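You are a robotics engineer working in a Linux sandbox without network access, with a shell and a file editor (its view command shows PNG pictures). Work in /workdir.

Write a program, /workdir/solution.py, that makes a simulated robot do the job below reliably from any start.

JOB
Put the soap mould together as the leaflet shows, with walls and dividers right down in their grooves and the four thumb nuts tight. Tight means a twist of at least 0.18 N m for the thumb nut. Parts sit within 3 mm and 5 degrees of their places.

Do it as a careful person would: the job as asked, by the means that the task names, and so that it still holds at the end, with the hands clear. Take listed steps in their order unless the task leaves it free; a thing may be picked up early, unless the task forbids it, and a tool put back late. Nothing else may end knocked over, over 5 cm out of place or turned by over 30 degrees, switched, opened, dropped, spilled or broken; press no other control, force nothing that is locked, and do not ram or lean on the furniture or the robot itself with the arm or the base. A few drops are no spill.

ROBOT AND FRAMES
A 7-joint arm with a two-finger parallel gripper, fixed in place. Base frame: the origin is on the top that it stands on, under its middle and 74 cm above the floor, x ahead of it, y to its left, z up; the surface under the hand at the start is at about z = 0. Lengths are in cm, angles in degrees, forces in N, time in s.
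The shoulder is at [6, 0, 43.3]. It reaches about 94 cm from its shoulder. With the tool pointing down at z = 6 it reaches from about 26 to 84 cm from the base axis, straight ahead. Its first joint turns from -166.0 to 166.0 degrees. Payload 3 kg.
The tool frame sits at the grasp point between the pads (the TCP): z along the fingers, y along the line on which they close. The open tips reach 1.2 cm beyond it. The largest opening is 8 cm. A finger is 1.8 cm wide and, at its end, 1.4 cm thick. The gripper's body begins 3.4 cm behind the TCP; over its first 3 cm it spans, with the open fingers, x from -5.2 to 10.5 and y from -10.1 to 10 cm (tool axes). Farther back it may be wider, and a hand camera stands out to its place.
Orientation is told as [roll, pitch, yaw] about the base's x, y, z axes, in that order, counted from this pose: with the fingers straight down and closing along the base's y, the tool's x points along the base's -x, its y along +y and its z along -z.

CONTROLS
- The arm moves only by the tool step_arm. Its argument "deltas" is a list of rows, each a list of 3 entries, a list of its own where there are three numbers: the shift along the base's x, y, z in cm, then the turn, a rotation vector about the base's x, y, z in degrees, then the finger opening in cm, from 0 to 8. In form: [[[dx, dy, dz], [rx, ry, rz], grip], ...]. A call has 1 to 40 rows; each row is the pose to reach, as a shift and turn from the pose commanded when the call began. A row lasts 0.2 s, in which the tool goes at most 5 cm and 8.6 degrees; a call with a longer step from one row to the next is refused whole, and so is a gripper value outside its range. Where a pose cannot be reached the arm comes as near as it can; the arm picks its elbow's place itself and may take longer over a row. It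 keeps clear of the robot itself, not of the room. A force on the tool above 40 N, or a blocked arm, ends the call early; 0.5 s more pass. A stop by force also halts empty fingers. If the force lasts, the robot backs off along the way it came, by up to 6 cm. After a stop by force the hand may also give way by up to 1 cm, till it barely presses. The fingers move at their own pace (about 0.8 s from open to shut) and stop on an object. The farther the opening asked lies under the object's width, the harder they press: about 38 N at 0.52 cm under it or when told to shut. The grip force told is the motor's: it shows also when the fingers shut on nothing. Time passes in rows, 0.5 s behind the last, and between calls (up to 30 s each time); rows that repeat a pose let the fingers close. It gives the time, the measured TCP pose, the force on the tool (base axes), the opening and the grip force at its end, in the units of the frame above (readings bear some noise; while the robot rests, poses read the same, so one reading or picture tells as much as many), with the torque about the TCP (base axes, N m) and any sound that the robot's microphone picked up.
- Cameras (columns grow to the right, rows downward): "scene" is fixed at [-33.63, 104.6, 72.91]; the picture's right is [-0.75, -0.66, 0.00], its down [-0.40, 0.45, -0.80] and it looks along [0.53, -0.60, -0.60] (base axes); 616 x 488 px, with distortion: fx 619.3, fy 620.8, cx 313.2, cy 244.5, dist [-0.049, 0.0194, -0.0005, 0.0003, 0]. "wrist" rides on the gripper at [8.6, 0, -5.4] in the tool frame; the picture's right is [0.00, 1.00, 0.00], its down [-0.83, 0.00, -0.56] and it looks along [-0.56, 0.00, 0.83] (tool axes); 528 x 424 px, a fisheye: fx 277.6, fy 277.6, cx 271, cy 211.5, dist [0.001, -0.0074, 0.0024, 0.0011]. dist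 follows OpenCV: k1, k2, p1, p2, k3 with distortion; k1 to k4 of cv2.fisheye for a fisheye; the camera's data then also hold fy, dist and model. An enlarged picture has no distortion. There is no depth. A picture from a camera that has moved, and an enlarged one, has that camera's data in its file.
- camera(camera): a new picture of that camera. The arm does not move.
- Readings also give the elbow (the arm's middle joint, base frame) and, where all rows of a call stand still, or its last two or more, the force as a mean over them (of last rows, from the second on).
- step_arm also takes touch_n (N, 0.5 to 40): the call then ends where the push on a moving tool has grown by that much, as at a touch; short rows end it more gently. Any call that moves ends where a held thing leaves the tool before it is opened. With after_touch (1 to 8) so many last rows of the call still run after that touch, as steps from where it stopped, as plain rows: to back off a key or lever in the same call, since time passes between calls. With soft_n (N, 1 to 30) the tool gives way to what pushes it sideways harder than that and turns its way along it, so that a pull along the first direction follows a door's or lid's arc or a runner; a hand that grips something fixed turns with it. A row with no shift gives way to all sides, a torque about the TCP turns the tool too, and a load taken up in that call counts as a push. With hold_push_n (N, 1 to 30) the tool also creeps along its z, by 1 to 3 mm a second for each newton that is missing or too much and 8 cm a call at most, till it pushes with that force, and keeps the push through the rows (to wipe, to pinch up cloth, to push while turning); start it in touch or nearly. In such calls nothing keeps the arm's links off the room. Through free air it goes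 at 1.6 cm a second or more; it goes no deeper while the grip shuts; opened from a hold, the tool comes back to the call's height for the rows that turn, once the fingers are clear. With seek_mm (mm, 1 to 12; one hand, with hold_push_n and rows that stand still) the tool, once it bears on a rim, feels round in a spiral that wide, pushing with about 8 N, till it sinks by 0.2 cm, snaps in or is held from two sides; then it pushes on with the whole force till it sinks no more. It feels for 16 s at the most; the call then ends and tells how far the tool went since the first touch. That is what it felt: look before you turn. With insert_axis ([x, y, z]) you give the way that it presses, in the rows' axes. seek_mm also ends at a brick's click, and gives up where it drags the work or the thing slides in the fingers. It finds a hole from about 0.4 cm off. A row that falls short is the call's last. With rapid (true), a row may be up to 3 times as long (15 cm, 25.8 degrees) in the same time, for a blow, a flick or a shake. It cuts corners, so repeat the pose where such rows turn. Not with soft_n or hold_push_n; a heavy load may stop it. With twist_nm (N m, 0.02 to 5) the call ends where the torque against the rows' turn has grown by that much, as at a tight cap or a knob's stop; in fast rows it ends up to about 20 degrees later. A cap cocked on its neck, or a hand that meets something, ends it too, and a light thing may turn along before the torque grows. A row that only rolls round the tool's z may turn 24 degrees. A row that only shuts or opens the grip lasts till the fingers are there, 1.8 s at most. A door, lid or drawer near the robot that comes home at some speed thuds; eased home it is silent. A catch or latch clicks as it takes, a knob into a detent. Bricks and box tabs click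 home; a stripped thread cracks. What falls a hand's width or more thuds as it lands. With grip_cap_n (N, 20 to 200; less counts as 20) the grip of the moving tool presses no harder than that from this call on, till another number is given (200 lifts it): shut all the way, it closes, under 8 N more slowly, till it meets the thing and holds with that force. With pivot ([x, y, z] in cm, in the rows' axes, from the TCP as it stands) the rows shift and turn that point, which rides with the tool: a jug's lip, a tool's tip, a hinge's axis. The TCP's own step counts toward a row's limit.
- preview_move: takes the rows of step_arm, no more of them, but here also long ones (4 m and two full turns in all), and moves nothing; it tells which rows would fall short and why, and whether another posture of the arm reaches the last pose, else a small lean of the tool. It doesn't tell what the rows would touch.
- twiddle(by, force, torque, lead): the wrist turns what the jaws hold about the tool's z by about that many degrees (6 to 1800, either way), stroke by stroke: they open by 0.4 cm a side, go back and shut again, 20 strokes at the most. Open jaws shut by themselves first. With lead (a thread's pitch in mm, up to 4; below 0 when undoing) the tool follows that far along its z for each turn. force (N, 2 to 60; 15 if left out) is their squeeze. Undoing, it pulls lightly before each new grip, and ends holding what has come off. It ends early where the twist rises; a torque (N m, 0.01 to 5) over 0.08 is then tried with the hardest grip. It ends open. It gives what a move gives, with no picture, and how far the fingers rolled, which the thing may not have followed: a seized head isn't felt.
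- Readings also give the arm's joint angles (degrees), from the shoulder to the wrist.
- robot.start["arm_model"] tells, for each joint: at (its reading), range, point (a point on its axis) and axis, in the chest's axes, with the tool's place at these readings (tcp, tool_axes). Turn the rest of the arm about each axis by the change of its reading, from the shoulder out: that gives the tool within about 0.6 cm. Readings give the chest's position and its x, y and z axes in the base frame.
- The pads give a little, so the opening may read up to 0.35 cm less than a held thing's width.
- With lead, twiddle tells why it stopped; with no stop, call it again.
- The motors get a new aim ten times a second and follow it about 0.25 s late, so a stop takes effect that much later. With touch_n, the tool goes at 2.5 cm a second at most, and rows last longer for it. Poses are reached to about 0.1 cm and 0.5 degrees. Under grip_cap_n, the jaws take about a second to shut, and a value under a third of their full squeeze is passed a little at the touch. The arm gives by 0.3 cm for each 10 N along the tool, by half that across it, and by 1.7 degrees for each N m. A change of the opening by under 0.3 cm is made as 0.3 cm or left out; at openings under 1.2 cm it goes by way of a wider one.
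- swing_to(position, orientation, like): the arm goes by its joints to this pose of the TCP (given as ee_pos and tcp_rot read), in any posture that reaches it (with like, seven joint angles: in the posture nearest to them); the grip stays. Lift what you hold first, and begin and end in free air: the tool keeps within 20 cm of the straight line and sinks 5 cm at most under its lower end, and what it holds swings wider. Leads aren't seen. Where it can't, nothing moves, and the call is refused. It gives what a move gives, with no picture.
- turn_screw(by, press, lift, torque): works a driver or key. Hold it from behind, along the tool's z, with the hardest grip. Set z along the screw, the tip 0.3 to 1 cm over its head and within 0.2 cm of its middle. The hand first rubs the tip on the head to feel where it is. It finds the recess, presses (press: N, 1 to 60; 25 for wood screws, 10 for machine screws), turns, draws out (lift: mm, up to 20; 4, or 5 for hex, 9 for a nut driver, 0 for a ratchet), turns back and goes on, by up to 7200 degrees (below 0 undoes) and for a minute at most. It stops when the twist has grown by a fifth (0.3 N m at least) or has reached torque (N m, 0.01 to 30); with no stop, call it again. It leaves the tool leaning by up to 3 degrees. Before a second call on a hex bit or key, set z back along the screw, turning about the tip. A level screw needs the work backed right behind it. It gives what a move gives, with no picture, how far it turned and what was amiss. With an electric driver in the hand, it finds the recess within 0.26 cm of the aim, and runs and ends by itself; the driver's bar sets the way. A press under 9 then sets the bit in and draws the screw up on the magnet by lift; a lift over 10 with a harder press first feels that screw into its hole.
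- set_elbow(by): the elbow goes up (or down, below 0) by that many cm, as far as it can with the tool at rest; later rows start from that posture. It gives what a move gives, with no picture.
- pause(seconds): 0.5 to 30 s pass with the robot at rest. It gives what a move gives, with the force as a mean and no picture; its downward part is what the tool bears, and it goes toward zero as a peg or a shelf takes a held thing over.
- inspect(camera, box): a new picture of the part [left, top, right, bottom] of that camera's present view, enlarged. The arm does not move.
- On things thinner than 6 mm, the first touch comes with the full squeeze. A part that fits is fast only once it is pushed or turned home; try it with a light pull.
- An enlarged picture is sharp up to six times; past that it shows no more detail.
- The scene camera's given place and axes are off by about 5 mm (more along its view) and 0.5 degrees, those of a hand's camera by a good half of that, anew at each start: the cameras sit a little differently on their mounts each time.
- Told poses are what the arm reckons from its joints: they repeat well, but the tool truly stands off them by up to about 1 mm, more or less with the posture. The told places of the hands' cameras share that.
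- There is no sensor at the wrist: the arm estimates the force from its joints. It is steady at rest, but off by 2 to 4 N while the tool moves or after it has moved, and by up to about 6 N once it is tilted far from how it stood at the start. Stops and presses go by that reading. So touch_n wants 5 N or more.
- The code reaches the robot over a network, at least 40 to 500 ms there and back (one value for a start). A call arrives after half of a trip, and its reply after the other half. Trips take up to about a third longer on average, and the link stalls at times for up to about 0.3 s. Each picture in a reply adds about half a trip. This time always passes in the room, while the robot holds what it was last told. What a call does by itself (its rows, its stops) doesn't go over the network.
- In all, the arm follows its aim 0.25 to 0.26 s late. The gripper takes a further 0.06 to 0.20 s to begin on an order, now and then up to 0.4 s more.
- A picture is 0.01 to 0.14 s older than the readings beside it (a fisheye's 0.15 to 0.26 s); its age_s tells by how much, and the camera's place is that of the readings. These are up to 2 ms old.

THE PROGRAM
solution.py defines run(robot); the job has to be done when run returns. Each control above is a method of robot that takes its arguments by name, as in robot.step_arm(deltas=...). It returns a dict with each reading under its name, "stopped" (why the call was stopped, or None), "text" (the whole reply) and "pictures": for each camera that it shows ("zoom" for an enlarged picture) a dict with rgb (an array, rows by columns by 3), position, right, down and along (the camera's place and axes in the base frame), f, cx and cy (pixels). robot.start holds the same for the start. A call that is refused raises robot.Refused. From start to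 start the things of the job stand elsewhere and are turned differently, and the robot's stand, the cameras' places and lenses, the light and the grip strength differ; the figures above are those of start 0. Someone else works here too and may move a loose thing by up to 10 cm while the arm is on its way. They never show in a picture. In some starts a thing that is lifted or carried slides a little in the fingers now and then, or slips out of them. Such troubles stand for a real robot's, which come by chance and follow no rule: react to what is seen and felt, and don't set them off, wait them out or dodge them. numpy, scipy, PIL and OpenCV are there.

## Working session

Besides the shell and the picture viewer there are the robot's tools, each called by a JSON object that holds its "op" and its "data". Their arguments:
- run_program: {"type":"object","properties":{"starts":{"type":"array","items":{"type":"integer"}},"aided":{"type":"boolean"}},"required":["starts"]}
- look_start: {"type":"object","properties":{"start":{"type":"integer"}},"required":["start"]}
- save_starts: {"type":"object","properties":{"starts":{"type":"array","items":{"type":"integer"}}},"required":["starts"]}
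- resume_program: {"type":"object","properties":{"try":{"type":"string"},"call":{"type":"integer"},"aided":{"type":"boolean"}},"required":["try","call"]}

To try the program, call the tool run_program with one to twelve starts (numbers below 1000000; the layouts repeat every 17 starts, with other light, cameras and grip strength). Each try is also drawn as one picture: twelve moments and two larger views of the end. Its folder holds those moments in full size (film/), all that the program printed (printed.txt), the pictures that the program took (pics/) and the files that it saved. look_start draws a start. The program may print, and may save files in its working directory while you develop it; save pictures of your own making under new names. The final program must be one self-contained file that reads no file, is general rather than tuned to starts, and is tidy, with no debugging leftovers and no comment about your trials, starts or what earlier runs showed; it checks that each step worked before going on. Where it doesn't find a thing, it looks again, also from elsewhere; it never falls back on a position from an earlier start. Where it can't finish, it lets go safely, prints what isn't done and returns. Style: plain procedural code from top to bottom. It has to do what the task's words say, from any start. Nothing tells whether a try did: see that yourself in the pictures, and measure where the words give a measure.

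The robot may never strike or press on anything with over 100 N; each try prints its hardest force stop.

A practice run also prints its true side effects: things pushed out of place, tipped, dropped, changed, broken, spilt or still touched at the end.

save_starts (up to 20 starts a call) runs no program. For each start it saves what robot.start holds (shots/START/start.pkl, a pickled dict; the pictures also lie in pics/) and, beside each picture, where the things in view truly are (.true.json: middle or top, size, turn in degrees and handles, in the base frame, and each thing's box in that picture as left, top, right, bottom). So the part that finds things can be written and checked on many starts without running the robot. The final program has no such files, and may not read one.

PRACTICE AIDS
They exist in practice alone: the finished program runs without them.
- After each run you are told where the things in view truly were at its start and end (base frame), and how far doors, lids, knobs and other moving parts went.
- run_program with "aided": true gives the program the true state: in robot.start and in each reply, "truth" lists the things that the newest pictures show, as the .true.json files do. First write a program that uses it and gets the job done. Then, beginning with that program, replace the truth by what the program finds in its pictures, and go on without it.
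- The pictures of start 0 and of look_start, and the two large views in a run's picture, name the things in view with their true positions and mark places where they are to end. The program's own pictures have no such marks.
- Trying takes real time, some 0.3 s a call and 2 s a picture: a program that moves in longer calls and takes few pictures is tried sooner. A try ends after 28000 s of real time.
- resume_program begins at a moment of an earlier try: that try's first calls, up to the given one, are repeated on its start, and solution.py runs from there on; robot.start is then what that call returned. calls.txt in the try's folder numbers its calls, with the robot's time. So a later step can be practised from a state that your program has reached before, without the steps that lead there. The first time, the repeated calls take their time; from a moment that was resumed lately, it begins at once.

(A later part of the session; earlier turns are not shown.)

```bash
cd /workdir; cat src/30_cam.py src/40_see.py
```

```text
# ---------------------------------------------------------------- cameras

def camera_view(picture):
    """A picture with its camera's pose as told."""
    axes = np.array([picture["right"], picture["down"], picture["along"]], float).T
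    told = pose(picture["position"], Rotation.from_matrix(axes).as_matrix())
    return Record(rgb=np.asarray(picture["rgb"], np.float32), told=told, pose=told,
                  focal=np.array([picture["f"], picture.get("fy", picture["f"])]),
                  centre=np.array([picture["cx"], picture["cy"]]),
                  model=picture.get("model"), dist=picture.get("dist"), hand=[])


def wrist_view(picture):
    """A wrist picture with the calibrated camera pose, the tool's pose and the hand's boxes."""
    view = camera_view(picture)
    S.mounts.append(inv(measured()) @ view.told)
    mount = np.median(S.mounts, axis=0)
    mount = pose(mount[:3, 3], Rotation.from_matrix(mount[:3, :3]).as_matrix())
    view.pose, view.tool = view.told @ S.lens_error, view.told @ inv(mount)
    width = S.reading["gripper_width"]
    view.hand = [box(view.tool, np.array(low) - 0.15, np.array(high) + 0.15)
                 for low, high in finger_boxes(width) + HAND_BOXES[:1]]
    return view


def look():
    S.robot.pause(seconds=0.5)
    return wrist_view(S.robot.camera(camera="wrist")["pictures"]["wrist"])


def look_closely(point, radius):
    """An enlarged picture of what lies within a radius of a point."""
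    view = look()
    half = max(44.0, view.focal[0] * radius / np.linalg.norm(point - view.pose[:3, 3]))
    middle = np.clip(project(view, point), half + 1, np.array(view.rgb.shape[1::-1]) - half - 1)
    try:
        reply = S.robot.inspect(camera="wrist", box=[*(middle - half).tolist(), *(middle + half).tolist()])
    except S.robot.Refused:
        return view
    close = wrist_view(reply["pictures"]["zoom"])
    close.rgb = cv2.resize(close.rgb, None, fx=0.5, fy=0.5, interpolation=cv2.INTER_AREA)
    close.focal, close.centre = close.focal / 2, close.centre / 2 - 0.25
    return close


def go_to_lookout(point, height, yaw=None, lead=0.4, unlike=None):
    """Takes the camera so high over a point and so many heights short of it, or as nearly so as it can.

    It looks toward the given yaw if there is one, and not from the same side as the view named unlike.
    """
    options = []
    start = heading(S.aim[:, 1]) - 90 if yaw is None else yaw
    for spin, share, more in itertools.product(range(-180, 180, 15), (1, 0.8, 0.65), (0, 0.2, -0.2, -0.4, 0.45)):
        lens = point + height * share * (UP - max(lead + more, 0.0) * level_way(start + spin))
        tool = hand_down(lens, start + spin) @ pose(-LENS)
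        outward = tool[:2, 3] - SHOULDER
        reach = np.linalg.norm(outward)
        for wanted in {np.clip(reach, 27, 78), np.clip(reach, 33, 72)}:
            shift = np.array([*(outward * (wanted / reach - 1)), max(0.0, TRAVEL_Z - tool[2, 3])])
            cost = abs(spin) / (150 if yaw is None else 60) + 4 * (1 - share) + 7 * abs(more) + np.linalg.norm(shift)
            if unlike is not None and unit(lens + shift - point) @ unit(unlike.pose[:3, 3] - point) > 0.87:
                cost += 6
            options.append((cost, shifted(tool, shift)))
    tools = (tool for _, tool in sorted(options, key=lambda option: option[0]))
    for tool in itertools.islice((tool for tool in tools if clearance(tool, 8.0) > 2.5 and reachable(tool)), 0, 30, 10):
        try:
            return travel(tool)
        except Trouble:
            continue
    raise Trouble("there is no place to look from")


def project(view, points):
    """Pixel places of points in the base frame."""
    local = (np.asarray(points, float) - view.pose[:3, 3]) @ view.pose[:3, :3]
    if view.model == "fisheye":
        radius = np.hypot(local[..., 0], local[..., 1]) + 1e-9
        angle = np.arctan2(radius, local[..., 2])
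        bent = angle * np.polyval([*view.dist[::-1], 1.0], np.minimum(angle, 1.4) ** 2)
        flat = local[..., :2] * (bent / radius)[..., None]
    else:
        flat = local[..., :2] / np.maximum(local[..., 2:], 1e-3)
        if view.dist is not None:
            square = np.minimum((flat ** 2).sum(-1, keepdims=True), 3.0)
            flat = flat * np.polyval([view.dist[4], view.dist[1], view.dist[0], 1.0], square)
    return flat * view.focal + view.centre


def in_picture(view, pixels, margin=3):
    rows, columns = view.rgb.shape[:2]
    inside = ((pixels > margin) & (pixels < np.array([columns, rows]) - 1 - margin)).all(-1)
    if view.model == "fisheye":
        inside &= np.linalg.norm(pixels - view.centre, axis=-1) < 1.08 * view.focal[0]
    return inside


def hidden(view, points, boxes):
    """Which points lie behind one of the boxes."""
    result = np.zeros(points.shape[:-1], bool)
    for into, half in boxes:
        start = apply(into, view.pose[:3, 3])
        way = apply(into, points) - start + 1e-9
        first, second = (-half - start) / way, (half - start) / way
        enter, leave = np.minimum(first, second).max(-1), np.maximum(first, second).min(-1)
        result |= (enter < leave) & (enter < 1) & (leave > 0)
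    return result


def colours(view, pixels):
    pixels = pixels.astype(np.float32)
    return cv2.remap(view.rgb, pixels[..., 0], pixels[..., 1], cv2.INTER_LINEAR, borderMode=cv2.BORDER_REPLICATE)


# ---------------------------------------------------------------- fitting a part's edges to pictures

def prism_edges(corners, top, bottom, gap, closed=True):
    """Points on a prism's edges, as rows of place, direction and the two faces' normals."""
    corners = np.c_[corners, np.zeros(len(corners))]
    sides = list(zip(corners, np.roll(corners, -1, 0)))[:None if closed else -1]
    normals = [np.cross(unit(b - a), UP) for a, b in sides]
    rows = []
    for index, (a, b) in enumerate(sides):
        length = np.linalg.norm(b - a)
        count = int(np.ceil(length / gap)) if length > 3.5 or length < 0.35 else max(3, int(2 * length / gap))
        for share in (np.arange(count) + 1) / (count + 1):
            rows.append([a + (b - a) * share + top * UP, unit(b - a), UP, normals[index]])
            if bottom is not None:
                rows.append([a + (b - a) * share + bottom * UP, unit(b - a), -UP, normals[index]])
        if bottom is not None:
            for height in np.linspace(top, bottom, int((top - bottom) / gap) + 4)[1:-1]:
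                rows.append([a + height * UP, UP, normals[index - 1], normals[index]])
    return np.array(rows)


def ring(radius, count=24, middle=0.0):
    angles = np.arange(count) * 2 * np.pi / count
    return np.c_[middle + radius * np.cos(angles), radius * np.sin(angles)]


def edges_of(kind):
    """A kind's edge points, and which of them show even where both of their faces are in view."""
    if not hasattr(kind, "edges"):
        x, y, height = kind.size[0] / 2, kind.size[1] / 2, kind.size[2]
        pale = kind is BASE or kind.stuff == "wood"
        if kind is NUT:
            rows = prism_edges(ring(KNOB_RADIUS), 0, -KNOB_HEIGHT, 0.4)
        else:
            rows = prism_edges([(-x, -y), (x, -y), (x, y), (-x, y)], 0, None if pale else -height, 0.45)
        marks = [np.zeros((0, 4, 3))]
        for place, width, depth in kind.notches:
            on_rim = (rows[:, 0, 2] == 0) & (rows[:, 0, 1] > y - depth - 0.01)
            rows = rows[~(on_rim & (abs(rows[:, 0, 0] - place) < width / 2 + 0.1))]
            a, b = place + width / 2, place - width / 2
            notch = prism_edges([(a, y), (a, y - depth), (b, y - depth), (b, y)], 0, None, 0.3, False)
            marks.append(notch[notch[:, 0, 1] > 0.01 - y])
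        marks += [prism_edges(ring(radius, 10, place)[::-1], 0, None, 0.4) for place, radius in kind.holes]
        kind.edges = np.concatenate([rows] + marks)
        kind.plain = (np.arange(len(kind.edges)) >= len(rows)) | pale
    return kind.edges, kind.plain


def visible_edges(view, kind, frame, blockers):
    """The edge points that a view shows, as rows of place, direction and outward direction."""
    rows, plain = edges_of(kind)
    toward = apply(inv(frame), view.pose[:3, 3]) - rows[:, 0]
    first, second = (rows[:, 2] * toward).sum(1) > 0, (rows[:, 3] * toward).sum(1) > 0
    rows = np.stack([rows[:, 0], rows[:, 1], np.where(first[:, None], rows[:, 3], rows[:, 2])], 1)
    rows = rows[np.where(plain, first, first != second)]
    places = apply(frame, rows[:, 0] + 0.1 * rows[:, 2]) + 0.12 * UP
    return rows[in_picture(view, project(view, places), 5) & ~hidden(view, places, view.hand + blockers)]


def contrast(view, kind, frames, blockers=(), step=0.16):
    """For each of several poses, how well the part's stuff lies inside its outline and not outside."""
    rows = visible_edges(view, kind, frames[len(frames) // 2], list(blockers))[::2]
    if len(rows) < 5:
        return np.zeros(len(frames))
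    frames = np.array(frames)
    inner, outer = [colours(view, project(view, (rows[:, 0] + sign * step * rows[:, 2]) @
                                          frames[:, :3, :3].transpose(0, 2, 1) + frames[:, None, :3, 3]))
                    for sign in (-1, 1)]
    rise = (inner - outer) @ LIKENESS[kind.stuff] / (inner.mean(-1) + outer.mean(-1) + 20)
    return np.clip(rise / 0.1, -0.5, 1).mean(1)


def find_edges(view, kind, frame, rows, reach):
    """Looks across each edge point for the edge; gives its pixel, the normal and whether it was found."""
    places = apply(frame, rows[:, 0])
    pixels = project(view, places)
    along = unit(project(view, apply(frame, rows[:, 0] + 0.02 * rows[:, 1])) - pixels)
    normal = along[:, ::-1] * [1, -1]
    normal *= np.sign(((project(view, apply(frame, rows[:, 0] + 0.02 * rows[:, 2])) - pixels) * normal).sum(1))[:, None]
    scale = view.focal[0] / np.linalg.norm(places - view.pose[:3, 3], axis=1)
    widths = np.clip(reach * scale, 2.0, 25.0)[:, None]
    steps = np.arange(-np.ceil(widths.max()) - 3, np.ceil(widths.max()) + 3.1, 0.5)
    strip = sum(colours(view, (pixels + side * along)[:, None] + steps[:, None] * normal[:, None])
                for side in (-1.3, 0, 1.3)) / 3
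    slope = ndimage.gaussian_filter1d(strip, 2.0, axis=1, order=1)
    falling = ndimage.gaussian_filter1d(strip @ LIKENESS[kind.stuff], 2.6, axis=1, order=1) < 0
    strength = np.linalg.norm(slope, axis=2)
    relative = strength / (ndimage.gaussian_filter1d(strip.mean(2), 4.0, axis=1) + 15)
    peak = (strength >= ndimage.maximum_filter1d(strength, 5, axis=1)) & falling & (relative > 0.014)
    merit = peak * (abs(steps) <= widths) * np.sqrt(np.minimum(relative, 0.12)) * np.exp(-(steps / widths) ** 2)
    best, each = np.clip(merit.argmax(1), 1, len(steps) - 2), np.arange(len(rows))
    before, at, after = (strength[each, best + k] for k in (-1, 0, 1))
    offset = steps[best] + 0.25 * np.clip((before - after) / (before - 2 * at + after - 1e-9), -1, 1)
    return pixels + offset[:, None] * normal, normal, merit.max(1) > 0, scale


def misfit(view, frame, rows, sighting):
    pixels, normal, found, _ = sighting
    return ((project(view, apply(frame, rows[:, 0])) - pixels) * normal).sum(1) * found


def fit(views, kind, guess, leeway, blockers=(), reaches=(0.5, 0.25, 0.12, 0.1)):
    """Fits a part's pose to its edges; gives the pose and the share of edge points that agree.

    The leeway tells how far the guess may be off along and about the part's own axes.
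    """
    leeway, change, agree = np.array(leeway, float), np.zeros(6), []
    for reach in reaches:
        frame = nudged(guess, change * leeway)
        shown = [(view, visible_edges(view, kind, frame, list(blockers))) for view in views]
        seen = [(view, rows, find_edges(view, kind, frame, rows, reach)) for view, rows in shown if len(rows) > 3]
        if not seen:
            return guess, 0.0
        slack = np.concatenate([np.maximum(0.5, 0.2 * reach * sighting[3]) for _, _, sighting in seen])

        def errors(trial):
            off = np.concatenate([misfit(view, nudged(guess, trial * leeway), rows, sighting)
                                  for view, rows, sighting in seen]) / slack
            return np.r_[np.sign(off) * np.sqrt(np.log1p(off ** 2)), 1.5 * trial]

        change = least_squares(errors, change, method="lm", max_nfev=70).x
        agree = [sighting[2] & (abs(misfit(view, nudged(guess, change * leeway), rows, sighting))
                                < 0.7 + 0.03 * sighting[3]) for view, rows, sighting in seen]
    agree = np.concatenate(agree)
    return nudged(guess, change * leeway), agree.sum() / max(len(agree), 20)


def settle(views, kind, guess, spans, blockers=()):
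    """The pose of most contrast on a grid of changes about a guess; spans are (reach, step) for each axis."""
    grids = [np.arange(-reach, reach + 1e-6, step) for reach, step in spans]
    frames = [nudged(guess, np.array(change)) for change in itertools.product(*grids)]
    return frames[int(np.argmax(sum(contrast(view, kind, frames, blockers) for view in views)))]


def evolve(views, kind, guess, bounds, blockers, seed):
    """The pose of most contrast within wide bounds along and about a guess's axes, fitted to the edges."""
    def mismatch(changes):
        frames = [nudged(guess, change) for change in changes.T]
        return -sum(contrast(view, kind, frames, blockers, 0.18) for view in views)

    change = differential_evolution(mismatch, bounds, maxiter=70, popsize=40, seed=int(seed), polish=False,
                                    vectorized=True, updating="deferred").x
    results = [fit(views, kind, frame, (0.3, 0.3, 0.3, 4, 2, 1), blockers) for frame in (guess, nudged(guess, change))]
    return max(results, key=lambda result: result[1])


# ---------------------------------------------------------------- finding things anywhere in a picture

def plan_view(view, middle, radius, grain, blockers=()):
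    """The picture laid out on the level plane through a point, and where it shows that plane."""
    steps = np.arange(-radius, radius + 1e-6, grain)
    points = np.stack([*np.meshgrid(steps, steps), np.zeros((len(steps),) * 2)], -1) + middle
    pixels = project(view, points)
    valid = in_picture(view, pixels)
    coarse = hidden(view, points[::3, ::3], view.hand + list(blockers))
    valid &= ~np.repeat(np.repeat(coarse, 3, 0), 3, 1)[:len(steps), :len(steps)]
    return colours(view, pixels), valid, points


def aim_point(view, height):
    """The middle of what a camera sees well of a level plane."""
    ahead, drop = view.pose[:3, 2], view.pose[2, 3] - height
    reach = drop * ahead[:2] / max(-ahead[2], 0.3) * (0.5 if view.model == "fisheye" else 1.0)
    return np.array([*(view.pose[:2, 3] + reach), height])


def strips(view, kind, top, blockers=()):
    """Level poses at which a strip of the kind's length, width and stuff stands out, the best first."""
    middle, grain = aim_point(view, top), 0.4 if kind is BASE else 0.2
    flat, valid, _ = plan_view(view, middle, 160 * grain, grain, blockers)
    layers = np.dstack([flat @ LIKENESS[kind.stuff].astype(np.float32), flat.mean(2), valid]).astype(np.float32)
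    size, centre = len(layers), (len(layers) - 1) / 2
    length, width = (int(round(side / grain)) | 1 for side in kind.size[:2])
    aside = int(round((kind.size[1] / 2 + (0.9 if kind.size[1] > 3 else 0.4)) / grain))
    beyond, found = length // 2 + 7, []
    for angle in np.arange(0, 180, 2.0 if kind.size[1] < 3 else 4.0):
        spin = cv2.getRotationMatrix2D((centre, centre), angle, 1)
        turned = cv2.blur(cv2.warpAffine(layers, spin, (size, size)), (3, 1))
        inside = cv2.blur(turned, (1, max(1, width - 2)))
        flanks = np.maximum(np.roll(turned[..., 0], aside, 0), np.roll(turned[..., 0], -aside, 0))
        shown = np.roll(turned[..., 2], aside, 0) * np.roll(turned[..., 2], -aside, 0) > 0.9
        ridge = np.clip((inside[..., 0] - flanks) / (0.14 * inside[..., 1] + 2), 0, 1)
        ridge *= shown & (inside[..., 0] > LEAST[kind.stuff] * inside[..., 1])
        more = cv2.blur(np.where(shown, ridge, np.float32(0.4)), (9, 1))
        score = cv2.blur(ridge, (length, 1)) - 0.4 * (np.roll(more, beyond, 1) + np.roll(more, -beyond, 1))
        for _ in range(3):
            row, column = np.unravel_index(score.argmax(), score.shape)
            if score[row, column] < 0.5:
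                break
            place = (cv2.invertAffineTransform(spin) @ [column, row, 1] - centre) * grain
            found.append((float(score[row, column]), level(middle + [*place, 0], angle)))
            score[max(0, row - width - 4):row + width + 4, max(0, column - length):column + length] = 0
    best = []
    for score, frame in sorted(found, key=lambda item: -item[0]):
        if not any(overlap(kind, frame, kind, other) for _, other in best):
            best.append((score, frame))
    return best[:3]


def overlap(kind, frame, other_kind, other_frame):
    """Whether two parts, seen from above, lie for a good part in the same place."""
    spine = np.outer(np.linspace(-0.5, 0.5, 9), [kind.size[0] - 1, 0, 0])
    local = apply(inv(other_frame) @ frame, spine)
    return (abs(local[:, :2]) < np.array(other_kind.size[:2]) / 2 + 0.8).all(1).mean() > 0.3


def dark_spots(view, top, blockers):
    """Places where a black thing of a nut's size stands out, each with a score."""
    flat, valid, points = plan_view(view, aim_point(view, top), 32.0, 0.2, blockers)
    shade = np.log(cv2.GaussianBlur(flat, (0, 0), 1.0)[..., 0] + 10)
    inside = cv2.GaussianBlur(shade, (0, 0), 2.5)
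    around = np.sort([np.roll(shade, offset.astype(int), (0, 1)) for offset in np.round(ring(10.5, 16))], 0)
    tint = cv2.GaussianBlur(flat[..., 0] - flat[..., 2], (0, 0), 2.0)
    score = (around[3:10].mean(0) - inside) * (abs(tint) < 11) * ndimage.binary_erosion(valid, iterations=8)
    peaks = (score > 0.3) & (score == ndimage.maximum_filter(score, 19))
    return list(zip(score[peaks], points[peaks]))


def calibrate(views, guess):
    """Fits the wrist camera's mounting error and the base's pose to views of the base from several sides."""
    leeway, change = np.array([0.4, 0.4, 0.4, 0.5, 0.5, 0.5, 2, 2, 3]), np.zeros(9)

    def place(trial):
        S.lens_error = nudged(pose(), (trial * leeway)[:6])
        for view in views:
            view.pose = view.told @ S.lens_error
        return guess @ level([*(trial * leeway)[6:8], 0], trial[8] * leeway[8])

    def errors(trial):
        frame = place(trial)
        off = np.concatenate([misfit(view, frame, rows, sighting) for view, rows, sighting in seen]) / slack
        return np.r_[np.sign(off) * np.sqrt(np.log1p(off ** 2)), trial]

    for reach in (1.5, 0.8, 0.3, 0.15, 0.12):
        frame, slack = place(change), max(0.4, 3 * reach)
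        shown = [(view, visible_edges(view, BASE, frame, obstacles())) for view in views]
        seen = [(view, rows, find_edges(view, BASE, frame, rows, reach)) for view, rows in shown if len(rows) > 3]
        change = least_squares(errors, change, method="lm", max_nfev=100).x
    return fit(views, BASE, place(change), ON_FLAT, obstacles(), (0.12,))
```

```bash
cd /workdir; cat src/50_find.py
```

```text
# ---------------------------------------------------------------- the work place

def ground(points):
    """The height of the table, the board or the base under points."""
    local = apply(inv(S.base), points)[..., :2]
    on_board = ((local > BOARD[0][:2]) & (local < BOARD[1][:2])).all(-1)
    return np.where((abs(local) < (13.5, 8.8)).all(-1), BASE_TOP, np.where(on_board, BOARD_TOP, 0.0))


def set_base(frame):
    """Notes the base's pose, and boxes round the stand, the leaflet, the board and what is fixed on it."""
    S.base, low = frame, BOARD[1][2]
    S.screens = [box(pose(), *STAND), box(frame @ pose([0, 14.5, -BASE_TOP], turn([-27, 0, 0])), (-24, 0, 0), (24, 3, 30))]
    S.fixtures = S.screens + S.racks + [box(frame, *BOARD), box(frame, (-13.5, -8.8, low), (13.5, 8.8, 0))]
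    for u, v in itertools.product((-1, 1), repeat=2):
        S.fixtures.append(box(frame @ pose([12.4 * u, 7.7 * v, low]), (-2.3, -2.3, 0), (2.3, 2.3, 1.2)))
        S.fixtures.append(box(frame @ pose([STUD_U * u, STUD_V * v, 0]), (-0.3, -0.3, 0), (0.3, 0.3, STUD_HEIGHT)))


def bases_in(view):
    """Poses at which a view shows something like the base, each with its quality, the best first."""
    found = []
    for score, frame in strips(view, BASE, BASE_TOP):
        _, quality = fit([view], BASE, frame, (1, 1, 0.5, 0.3, 0.3, 3), reaches=(1.2, 0.6, 0.3))
        if frame[:2, 1] @ (frame[:2, 3] - SHOULDER) < 0:
            frame = frame @ level((0, 0, 0), 180)
        found.append((score * quality, frame))
    return sorted(found, key=lambda item: -item[0])


def spot_base():
    """Looks round till something like the base proves to be it from above; gives its rough pose and the views."""
    move(shifted(S.aim, UP * max(0.0, LOOKOUT_Z - S.aim[2, 3])))
    bearing = heading(S.aim[:2, 3] - SHOULDER)
    for spin in (0, -40, 40, -80, 80, -120, 120):
        if spin and abs(bearing + spin) < 150:
            swing(hand_down([*(SHOULDER + 44 * level_way(bearing + spin)[:2]), LOOKOUT_Z], bearing + spin))
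        views = [look()]
        guesses = bases_in(views[0]) + bases_in(camera_view(S.robot.camera(camera="scene")["pictures"]["scene"]))
        for quality, guess in sorted(guesses, key=lambda item: -item[0])[:3]:
            if quality > 0.35 and 25 < np.linalg.norm(guess[:2, 3] - SHOULDER) < 70:
                go_to_lookout(guess[:3, 3], LOOKOUT_Z, heading(guess[:, 1]), 0.4)
                views.append(look())
                for better, frame in bases_in(views[-1])[:1]:
                    trace("base", quality, guess, better, frame)
                    if better > 0.7:
                        return frame, views
    raise Trouble("the mould's base is nowhere to be seen")


def survey():
    """Finds the base, tells its front from its back, calibrates the wrist camera on it and notes the parts."""
    frame, views = spot_base()
    go_to_lookout(frame[:3, 3], LOOKOUT_Z + 3, heading(frame[:, 0]) + 180, 0.15)
    views.append(look())
    rims = apply(frame, [[(u, v, BOARD[1][2]) for u in range(-12, 13)] for v in (-16.5, 16.5)])
    colour = np.median(colours(views[-1], project(views[-1], rims)), axis=1)
    paleness = colour[:, 2] / (colour[:, 0] + 1)
    if paleness[0] > paleness[1] + 0.15:
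        frame = frame @ level((0, 0, 0), 180)
    set_base(frame)
    for spin in (270, 180):
        go_to_lookout(frame[:3, 3], 26.0, heading(frame[:, 0]) + spin, 0.33)
        views.append(look())
    for point in apply(frame, SEARCH_PLACES[:4]):
        go_to_lookout(point, 26.0)
        views.append(look())
    frame = settle(views, BASE, frame, [(2.0, 0.4), (1.2, 0.4), (0, 1), (0, 1), (0, 1), (4, 2)])
    frame, quality = calibrate(views, frame)
    trace("calibrated", frame, quality, S.lens_error, np.median(S.mounts, axis=0)[:3, 3])
    if quality < 0.8:
        raise Trouble("the mould's base cannot be measured")
    set_base(frame)
    note_parts(views[-7:], KIT)
    search(KIT, SEARCH_PLACES[4:])
    note_racks()


def remeasure_mould(view, leeway, blockers=()):
    """Brings the poses of the base and of the fitted walls, dividers and bars up to date."""
    flat = (leeway, leeway, 0.003, 0.01, 0.01, 4 * leeway)
    reaches = (2 * leeway + 0.1, 0.15, 0.1)
    frame, quality = fit([view], BASE, S.base, flat, part_boxes(S.fitted + S.loose, 0.05) + list(blockers), reaches)
    if quality > 0.5:
        for part in S.fitted:
            part.pose = frame @ inv(S.base) @ part.pose
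        set_base(frame)
    for part in S.fitted:
        if part.kind is not NUT:
            others = part_boxes([other for other in S.fitted if other is not part]) + list(blockers)
            frame, quality = fit([view], part.kind, part.pose, np.minimum(flat, (0.1, 0.1, 1, 1, 1, 0.4)), others, reaches)
            if quality > 0.5:
                part.pose = frame


def look_at_mould(spin=0):
    go_to_lookout(apply(S.base, [0, 0, 4.5]), 18.0, heading(S.base[:, 1]) + spin, 0.52)
    return look()


# ---------------------------------------------------------------- the loose parts

def loose_part(kind, frame):
    return Record(kind=kind, pose=frame, put_off=False)


def of_kind(parts, kind):
    return [part for part in parts if part.kind.name == kind.name]


def is_fallen(kind):
    return kind is FALLEN.get(kind.name)


def missing(kind):
    return kind.count - len(of_kind(S.loose + S.fitted, kind))


def forget(part):
    S.loose = [other for other in S.loose if other is not part]


def within_work(point, kind):
    u, v, _ = apply(inv(S.base), point)
    return abs(u) < 57 and -38 < v < 22 and not any(
        other is kind and np.linalg.norm(point[:2] - spot) < 1.5 for other, spot in S.false_spots)


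def sightings(views, kind):
    """Where the views show a part of this kind that is not yet known, the likeliest first."""
    known = S.loose + S.fitted
    found = []
    if kind in (BAR, NUT):
        masks = S.screens + part_boxes(known, 0.8) + [box(S.base, (-14.2, -9.5, -2), (14.2, 9.5, 0))]
    else:
        masks = S.screens + part_boxes(known if is_fallen(kind) else S.fitted, 0.3)
    for view in views:
        if kind is NUT:
            for score, point in dark_spots(view, 2.4, masks):
                ray = point - view.pose[:3, 3]
                found.append((score, pose(point + ray * (ground(point) + 1.7 - point[2]) / ray[2] + 0.7 * UP), view))
            continue
        if is_fallen(kind):
            for floor in (BOARD_TOP + 0.8, BASE_TOP + SIDE.size[2]):
                found += [(score, frame, view) for score, frame in strips(view, kind, floor + kind.size[2], masks)
                          if score > 0.6 and ground(frame[:3, 3]) > floor - 5]
            continue
        for score, frame in strips(view, kind, BOARD_TOP + kind.size[2] - 0.2 * (kind is BAR), masks):
            leeway = (0.7, 0.5, 0.6, 8, 4, 2) if kind is BAR else (0.5, 0.3, 0.4, 0.01, 0.01, 2)
            better, quality = fit([view], kind, frame, leeway)
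            if score > 0.7 and (kind is BAR or quality > 0.55):
                found.append((score + 0.5 * quality, frame if kind is BAR else better, view))
    found = [item for item in found if within_work(item[1][:3, 3], kind)]
    if kind is NUT:
        found = [(sum(other for other, near, _ in found if apart(frame, near) < 1.5) + score, frame, view)
                 for score, frame, view in found]
        found = [item for item in found if item[0] > 1.3]
    return [(frame, view) for _, frame, view in sorted(found, key=lambda item: -item[0])]


def note_parts(views, kinds):
    for kind in kinds:
        for frame, view in sightings(views, kind) if missing(kind) else []:
            if missing(kind) and not any(overlap(kind, frame, part.kind, part.pose) for part in S.loose + S.fitted):
                S.loose.append(loose_part(kind, frame))
                if kind in (SIDE, END):
                    S.loose[-1].pose = by_grooves(view, kind, frame)


def search(kinds, places):
    """Looks at one place after another, given from the base, till no part of these kinds is missing."""
    for point in apply(S.base, places):
        if not any(missing(kind) for kind in kinds):
            return
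        try:
            go_to_lookout(point, 26.0)
        except Trouble:
            continue
        note_parts([look()], kinds)


def note_racks():
    """The thin parts stand between pairs of low blocks on the board."""
    for part, sign in itertools.product(S.loose, (-1, 1)):
        if part.kind.name in RACK_PLACES:
            half = np.array([0.95, part.kind.size[1] / 2 + 0.95, 1.4])
            S.racks.append(box(part.pose @ pose([sign * RACK_PLACES[part.kind.name], 0, -part.kind.size[2]]), -half, half))
    set_base(S.base)


def by_grooves(view, kind, frame):
    """A wall's pose, shifted along it and turned end for end so that its grooves lie where they show."""
    spots = np.array([(place + along * width, kind.size[1] / 2 - share * depth, 0) for place, width, depth in kind.notches
                      for along in (-0.3, 0, 0.3) for share in (0.4, 0.6)])
    shifts = np.outer(np.arange(-1.2, 1.21, 0.05), [1, 0, 0])
    places = apply(frame, np.array([spots, spots * [1, -1, 1]])[:, None] + shifts[:, None])
    pixels = project(view, places)
    shown = (in_picture(view, pixels) & ~hidden(view, places, view.hand)).all(0)
    tint = np.log(np.maximum(np.array([colours(view, side) for side in pixels]) @ LIKENESS[kind.stuff], 0) + 10)
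    lead = ((tint[1] - tint[0]) * shown).sum(1)
    lead -= np.median(lead) * (kind is END)
    best = abs(lead).argmax()
    return frame @ level(shifts[best] * (lead[best] != 0), 180 * (lead[best] < 0))


def on_floor(kind, frame):
    """The pose in which a part at this place and yaw stands upright."""
    floor = ground(apply(frame, [(0, -0.9, 0), (0, 0.9, 0)])).min()
    return level([*frame[:2, 3], floor + kind.size[2]], heading(frame[:, 0]))


def measure_standing(part, again):
    """Measures a wall or divider from above, looking along it: from the handier end, or else from the other."""
    kind, yaw = part.kind, heading(part.pose[:, 0])
    frame = on_floor(kind, part.pose)
    tools = sorted((hand_down([*frame[:2, 3], TRAVEL_Z], yaw + spin) for spin in (0, 180)), key=posture_change)
    go_to_lookout(frame[:3, 3], 15.5, heading(tools[again][:, 1]) - 90, 0.6)
    view = look()
    frame = settle([view], kind, frame, [(0.9, 0.3), (0.9, 0.15), (0, 1), (0, 1), (0, 1), (3, 1.5)])
    frame, quality = fit([view], kind, frame, (0.6, 0.2, 0.02, 0.01, 0.05, 1.5))
    if kind in (SIDE, END):
        frame = by_grooves(view, kind, frame)
    return fit([view], kind, frame, (0.15, 0.1, 0.02, 0.01, 0.05, 1.0), reaches=(0.2, 0.12, 0.1))


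def resting(frame, bias):
    """The pose in which a bar at this place and yaw would rest if its weight bore so far off its middle."""
    frame = level([*apply(frame, [0, 0, -BAR.size[2]])[:2], 0], heading(frame[:, 0]))
    under = box_points((-BAR.size[0] / 2, -BAR.size[1] / 2, 0), (BAR.size[0] / 2, BAR.size[1] / 2, 0), 0.2)
    height, along, across = linprog([1, *(bias @ frame[:3, :2])], -np.c_[np.ones(len(under)), under[:, :2]],
                                    -ground(apply(frame, under)), bounds=(None, None)).x
    lean = np.degrees(np.arcsin(np.clip([across, -along, 0], -0.8, 0.8)))
    return nudged(frame, (0, 0, height, *lean)) @ pose([0, 0, BAR.size[2]])


def hole_darkness(views, frames):
    """For each of several poses of a bar, how much darker than their surroundings its holes show."""
    spots = [(x, y, 0) for place, radius in BAR.holes for share in (0.6, 1.6) for x, y in ring(share * radius, 8, place)]
    places, total = np.array([apply(frame, spots) for frame in frames]), 0
    for view in views:
        pixels = project(view, places)
        shown = (in_picture(view, pixels) & ~hidden(view, places, view.hand)).reshape(-1, 2, 16).all(2)
        shade = np.sort(np.log(colours(view, pixels)[..., 0] + 5).reshape(-1, 2, 2, 8))
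        total += (np.clip(shade[:, :, 1, :4].mean(2) - shade[:, :, 0, 4:].mean(2), -0.2, 1.0) * shown).sum(1)
    return total


def by_holes(views, frame):
    """A bar's pose, shifted in its plane so that its holes lie where they show."""
    frames = [frame @ pose([x, y, 0]) for x in np.arange(-1.2, 1.21, 0.08) for y in np.arange(-0.56, 0.57, 0.08)]
    return frames[hole_darkness(views, frames).argmax()]


def bar_pose(views, guess, blockers):
    """The pose of a bar near a guess: one in which it can rest, unless another fits the views clearly better."""
    guess = settle(views, BAR, guess, [(2.4, 0.4), (1.2, 0.3), (0.8, 0.8), (0, 1), (0, 1), (4, 2)], blockers)
    at_rest, free = [], []
    for bias in np.outer((0, -0.8, 0.8), S.base[:3, 0]):
        frame, _ = fit(views, BAR, resting(guess, bias), (0.6, 0.5, 0.2, 3, 1, 2), blockers)
        frame = resting(by_holes(views, resting(frame, bias)), bias)
        at_rest.append(fit(views, BAR, frame, (0.15, 0.15, 0.04, 1, 0.4, 1), blockers, (0.25, 0.12, 0.1)))
    for roll, pitch in ((0, 0), (0, 7), (0, -7), (20, 0), (-20, 0)):
        free.append(fit(views, BAR, nudged(guess, (0, 0, 0, roll, pitch, 0)), (0.6, 0.5, 0.6, 8, 4, 2), blockers))
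    frames, qualities = zip(*at_rest, *free)
    darkness = hole_darkness(views, frames)
    best = np.argmax(qualities + 0.12 * darkness + 0.12 * (np.arange(len(frames)) < len(at_rest)))
    return frames[best], qualities[best] + 0.06 * (darkness[best] - 2.5)


def from_two_sides(middle, again):
    views = []
    for _ in range(2):
        go_to_lookout(middle, 21.0, None, 0.45 - 0.25 * again, views[0] if views else None)
        views.append(look())
    return views


def measure_bar(part, again):
    """Measures a bar, which may lie tilted on the board's edge."""
    middle = np.array([*part.pose[:2, 3], 2.0])
    blockers = S.screens + part_boxes(S.loose + S.fitted)
    return bar_pose(from_two_sides(middle, again), level(middle, heading(part.pose[:, 0])), blockers)


def measure_fallen(part, again):
    """Measures a wall or divider that has fallen over, and may lie askew on other things."""
    kind, views = part.kind, from_two_sides(part.pose[:3, 3], again)
    bounds = [(-3.5, 3.5), (-2.5, 2.5), (-2, 3), (-45, 45), (-25, 25), (-12, 12)]
    blockers = S.screens + part_boxes(S.loose + S.fitted)
    frame, _ = evolve(views, kind, level(part.pose[:3, 3], heading(part.pose[:, 0])), bounds, blockers, again)
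    if kind.notches:
        frame = by_grooves(views[0], kind, frame)
    return fit(views, kind, frame, (0.3, 0.3, 0.3, 4, 2, 1), blockers)


def measure_on_mould(part, again):
    """Measures, from two sides, a part that has come to rest in or over a seat."""
    views = [look_at_mould(spin - 25 * again) for spin in (-25, 50)]
    bounds = [(-1.2, 1.2), (-2.4, 2.4), (-0.2, part.kind.entry + 0.3), (-25, 25), (-22, 22), (-12, 12)]
    return evolve(views, part.kind, nearest_seat(part), bounds, part_boxes(S.fitted), again)


def hull_mask(pixels, shape):
    mask = np.zeros(shape, np.uint8)
    cv2.fillConvexPoly(mask, cv2.convexHull(np.round(pixels * 16).astype(np.int32)), 255, cv2.LINE_AA, 4)
    return mask.astype(np.float32) / 255


def nut_rims():
    return [np.array([(*corner, -height) for corner in ring(radius) for height in heights]) for radius, heights in
            ((KNOB_RADIUS, (0, KNOB_HEIGHT)), (COLLAR_RADIUS, (KNOB_HEIGHT, NUT.size[2])))]


def edge_field(image, full):
    """Two layers that hold each edge's strength, up to a limit, and twice its direction."""
    down, across = (ndimage.gaussian_filter(image, (0.9, 0.9, 0), order) for order in ((1, 0, 0), (0, 1, 0)))
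    field = np.dstack([(across ** 2 - down ** 2).sum(2), 2 * (across * down).sum(2)])
    return (field / (np.linalg.norm(field, axis=2, keepdims=True) + full ** 2)).astype(np.float32)


def nut_likeness(view, frames, middle):
    """For each way a nut may rest, a map of how well it fits the view at each level shift from a point."""
    grain, size, span = 0.06, 76, 34
    flat, valid, _ = plan_view(view, middle, size * grain, grain, S.screens)
    red, green, blue = np.moveaxis(cv2.GaussianBlur(flat, (0, 0), 1.0), 2, 0)
    shade = np.log(red + 6)
    limit = (np.percentile(shade[38:-38, 38:-38], 8) + np.percentile(shade, 55)) / 2
    black = np.maximum((limit - shade) / 0.2, (blue - green) / (green + 20) / 0.04)
    brass = ((red - blue) / (red + 12) - 0.3) / 0.12
    stuffs = (np.clip(np.dstack([black, brass]), -1, 1) * valid[..., None]).astype(np.float32)
    layers = np.dstack([stuffs, edge_field(np.log(flat + 8), 0.12) * valid[..., None]])
    lens, maps = view.pose[:3, 3], []
    for frame in frames:
        masks = []
        for rim in nut_rims():
            points = apply(frame, rim)
            points = lens + (points - lens) * ((middle[2] - lens[2]) / (points[:, 2:] - lens[2]))
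            masks.append(hull_mask((points - middle)[:, :2] / grain + size - span, (2 * (size - span) + 1,) * 2))
        knob, collar = masks
        if apply(inv(frame), lens)[2] < -KNOB_HEIGHT:
            knob = knob * (1 - collar)
        else:
            collar = collar * (1 - knob)
        outline = edge_field(np.dstack([knob, collar]), 0.2)
        template = np.dstack([knob, 0.4 * collar, 3 * outline])
        maps.append(cv2.matchTemplate(layers, template, cv2.TM_CCORR) - 0.8 * abs(outline).sum())
    return np.array(maps) * grain ** 2, (np.arange(2 * span + 1) - span) * grain


def nut_pose(views, middle):
    """The pose in which a nut near a point best fits the views, and how well it does."""
    floors = np.unique(ground(middle + np.c_[ring(1.8, 8), np.zeros(8)]))
    rests = [(0, 0), (180, 0)] + list(itertools.product((70, 90), range(0, 360, 15)))
    frames = []
    for floor, (lean, yaw) in itertools.product(floors, rests):
        frame = level((0, 0, 0), yaw) @ pose(axes=turn([0, lean, 0])) @ pose([0, 0, KNOB_HEIGHT / 2])
        frames.append(shifted(frame, [*middle[:2], floor - apply(frame, np.vstack(nut_rims()))[:, 2].min()]))
    results = [nut_likeness(view, frames, np.array([*middle[:2], floors.mean() + 1.3])) for view in views]
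    total, shifts = sum(maps for maps, _ in results) / len(views), results[0][1]
    index, row, column = np.unravel_index(total.argmax(), total.shape)
    return shifted(frames[index], [shifts[column], shifts[row], 0]), total.max() / 5.5


def measure_nut(part, again):
    """Measures a nut from two sides: where it is, and whether it stands, lies or is upside down."""
    middle, views = np.array([*apply(part.pose, [0, 0, -KNOB_HEIGHT / 2])[:2], 2.0]), []
    for lead in (0.5, 0.15):
        go_to_lookout(middle, 20.0, None, lead + 0.2 * again, views[0] if views else None)
        views.append(look_closely(middle, 5.0))
    frame, quality = nut_pose(views, middle)
    if tilt(frame) < 1:
        frame, _ = fit(views, NUT, frame, (0.1, 0.1, 0.02, 1, 1, 0.01), reaches=(0.15, 0.1))
    return frame, quality


def way_to_measure(part):
    if part.kind is NUT:
        return measure_nut
    if is_fallen(part.kind):
        return measure_fallen
    if apart(nearest_seat(part), part.pose) < 3.0:
        return measure_on_mould
    return measure_bar if part.kind is BAR else measure_standing


def locate(kind):
    """A part of this kind that is not yet fitted, freshly measured from close by."""
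    near, kinds = np.zeros(3), [kind, FALLEN[kind.name]] if kind.name in FALLEN else [kind]
    for attempt in range(4):
        search(kinds, [near] + sorted(SEARCH_PLACES, key=lambda place: np.linalg.norm(place - near)))
        if not of_kind(S.loose, kind):
            S.false_spots = []
            if kind is NUT:
                break
            S.loose.append(loose_part(kind, free_seats(kind)[-(attempt % 2)]))
        part = max(of_kind(S.loose, kind), key=lambda other: is_fallen(other.kind))
        measure = way_to_measure(part)
        forget(part)
        for again in (False, True):
            frame, quality = measure(part, again)
            trace("located", kind.name, frame, quality, measure.__name__)
            if quality < (0.3 if kind is BAR else 0.45):
                break
            part.pose = frame
            if quality > (0.7 if measure in (measure_standing, measure_nut) else 0.55):
                S.loose = [other for other in S.loose if other.kind is not kind or apart(other.pose, frame) > 1.5]
                S.loose.append(part)
                return part
        near = apply(inv(S.base), part.pose[:3, 3]) * [1, 1, 0]
        S.false_spots.append((part.kind, part.pose[:2, 3]))
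    raise Trouble(f"no {kind.name} is to be found")
```

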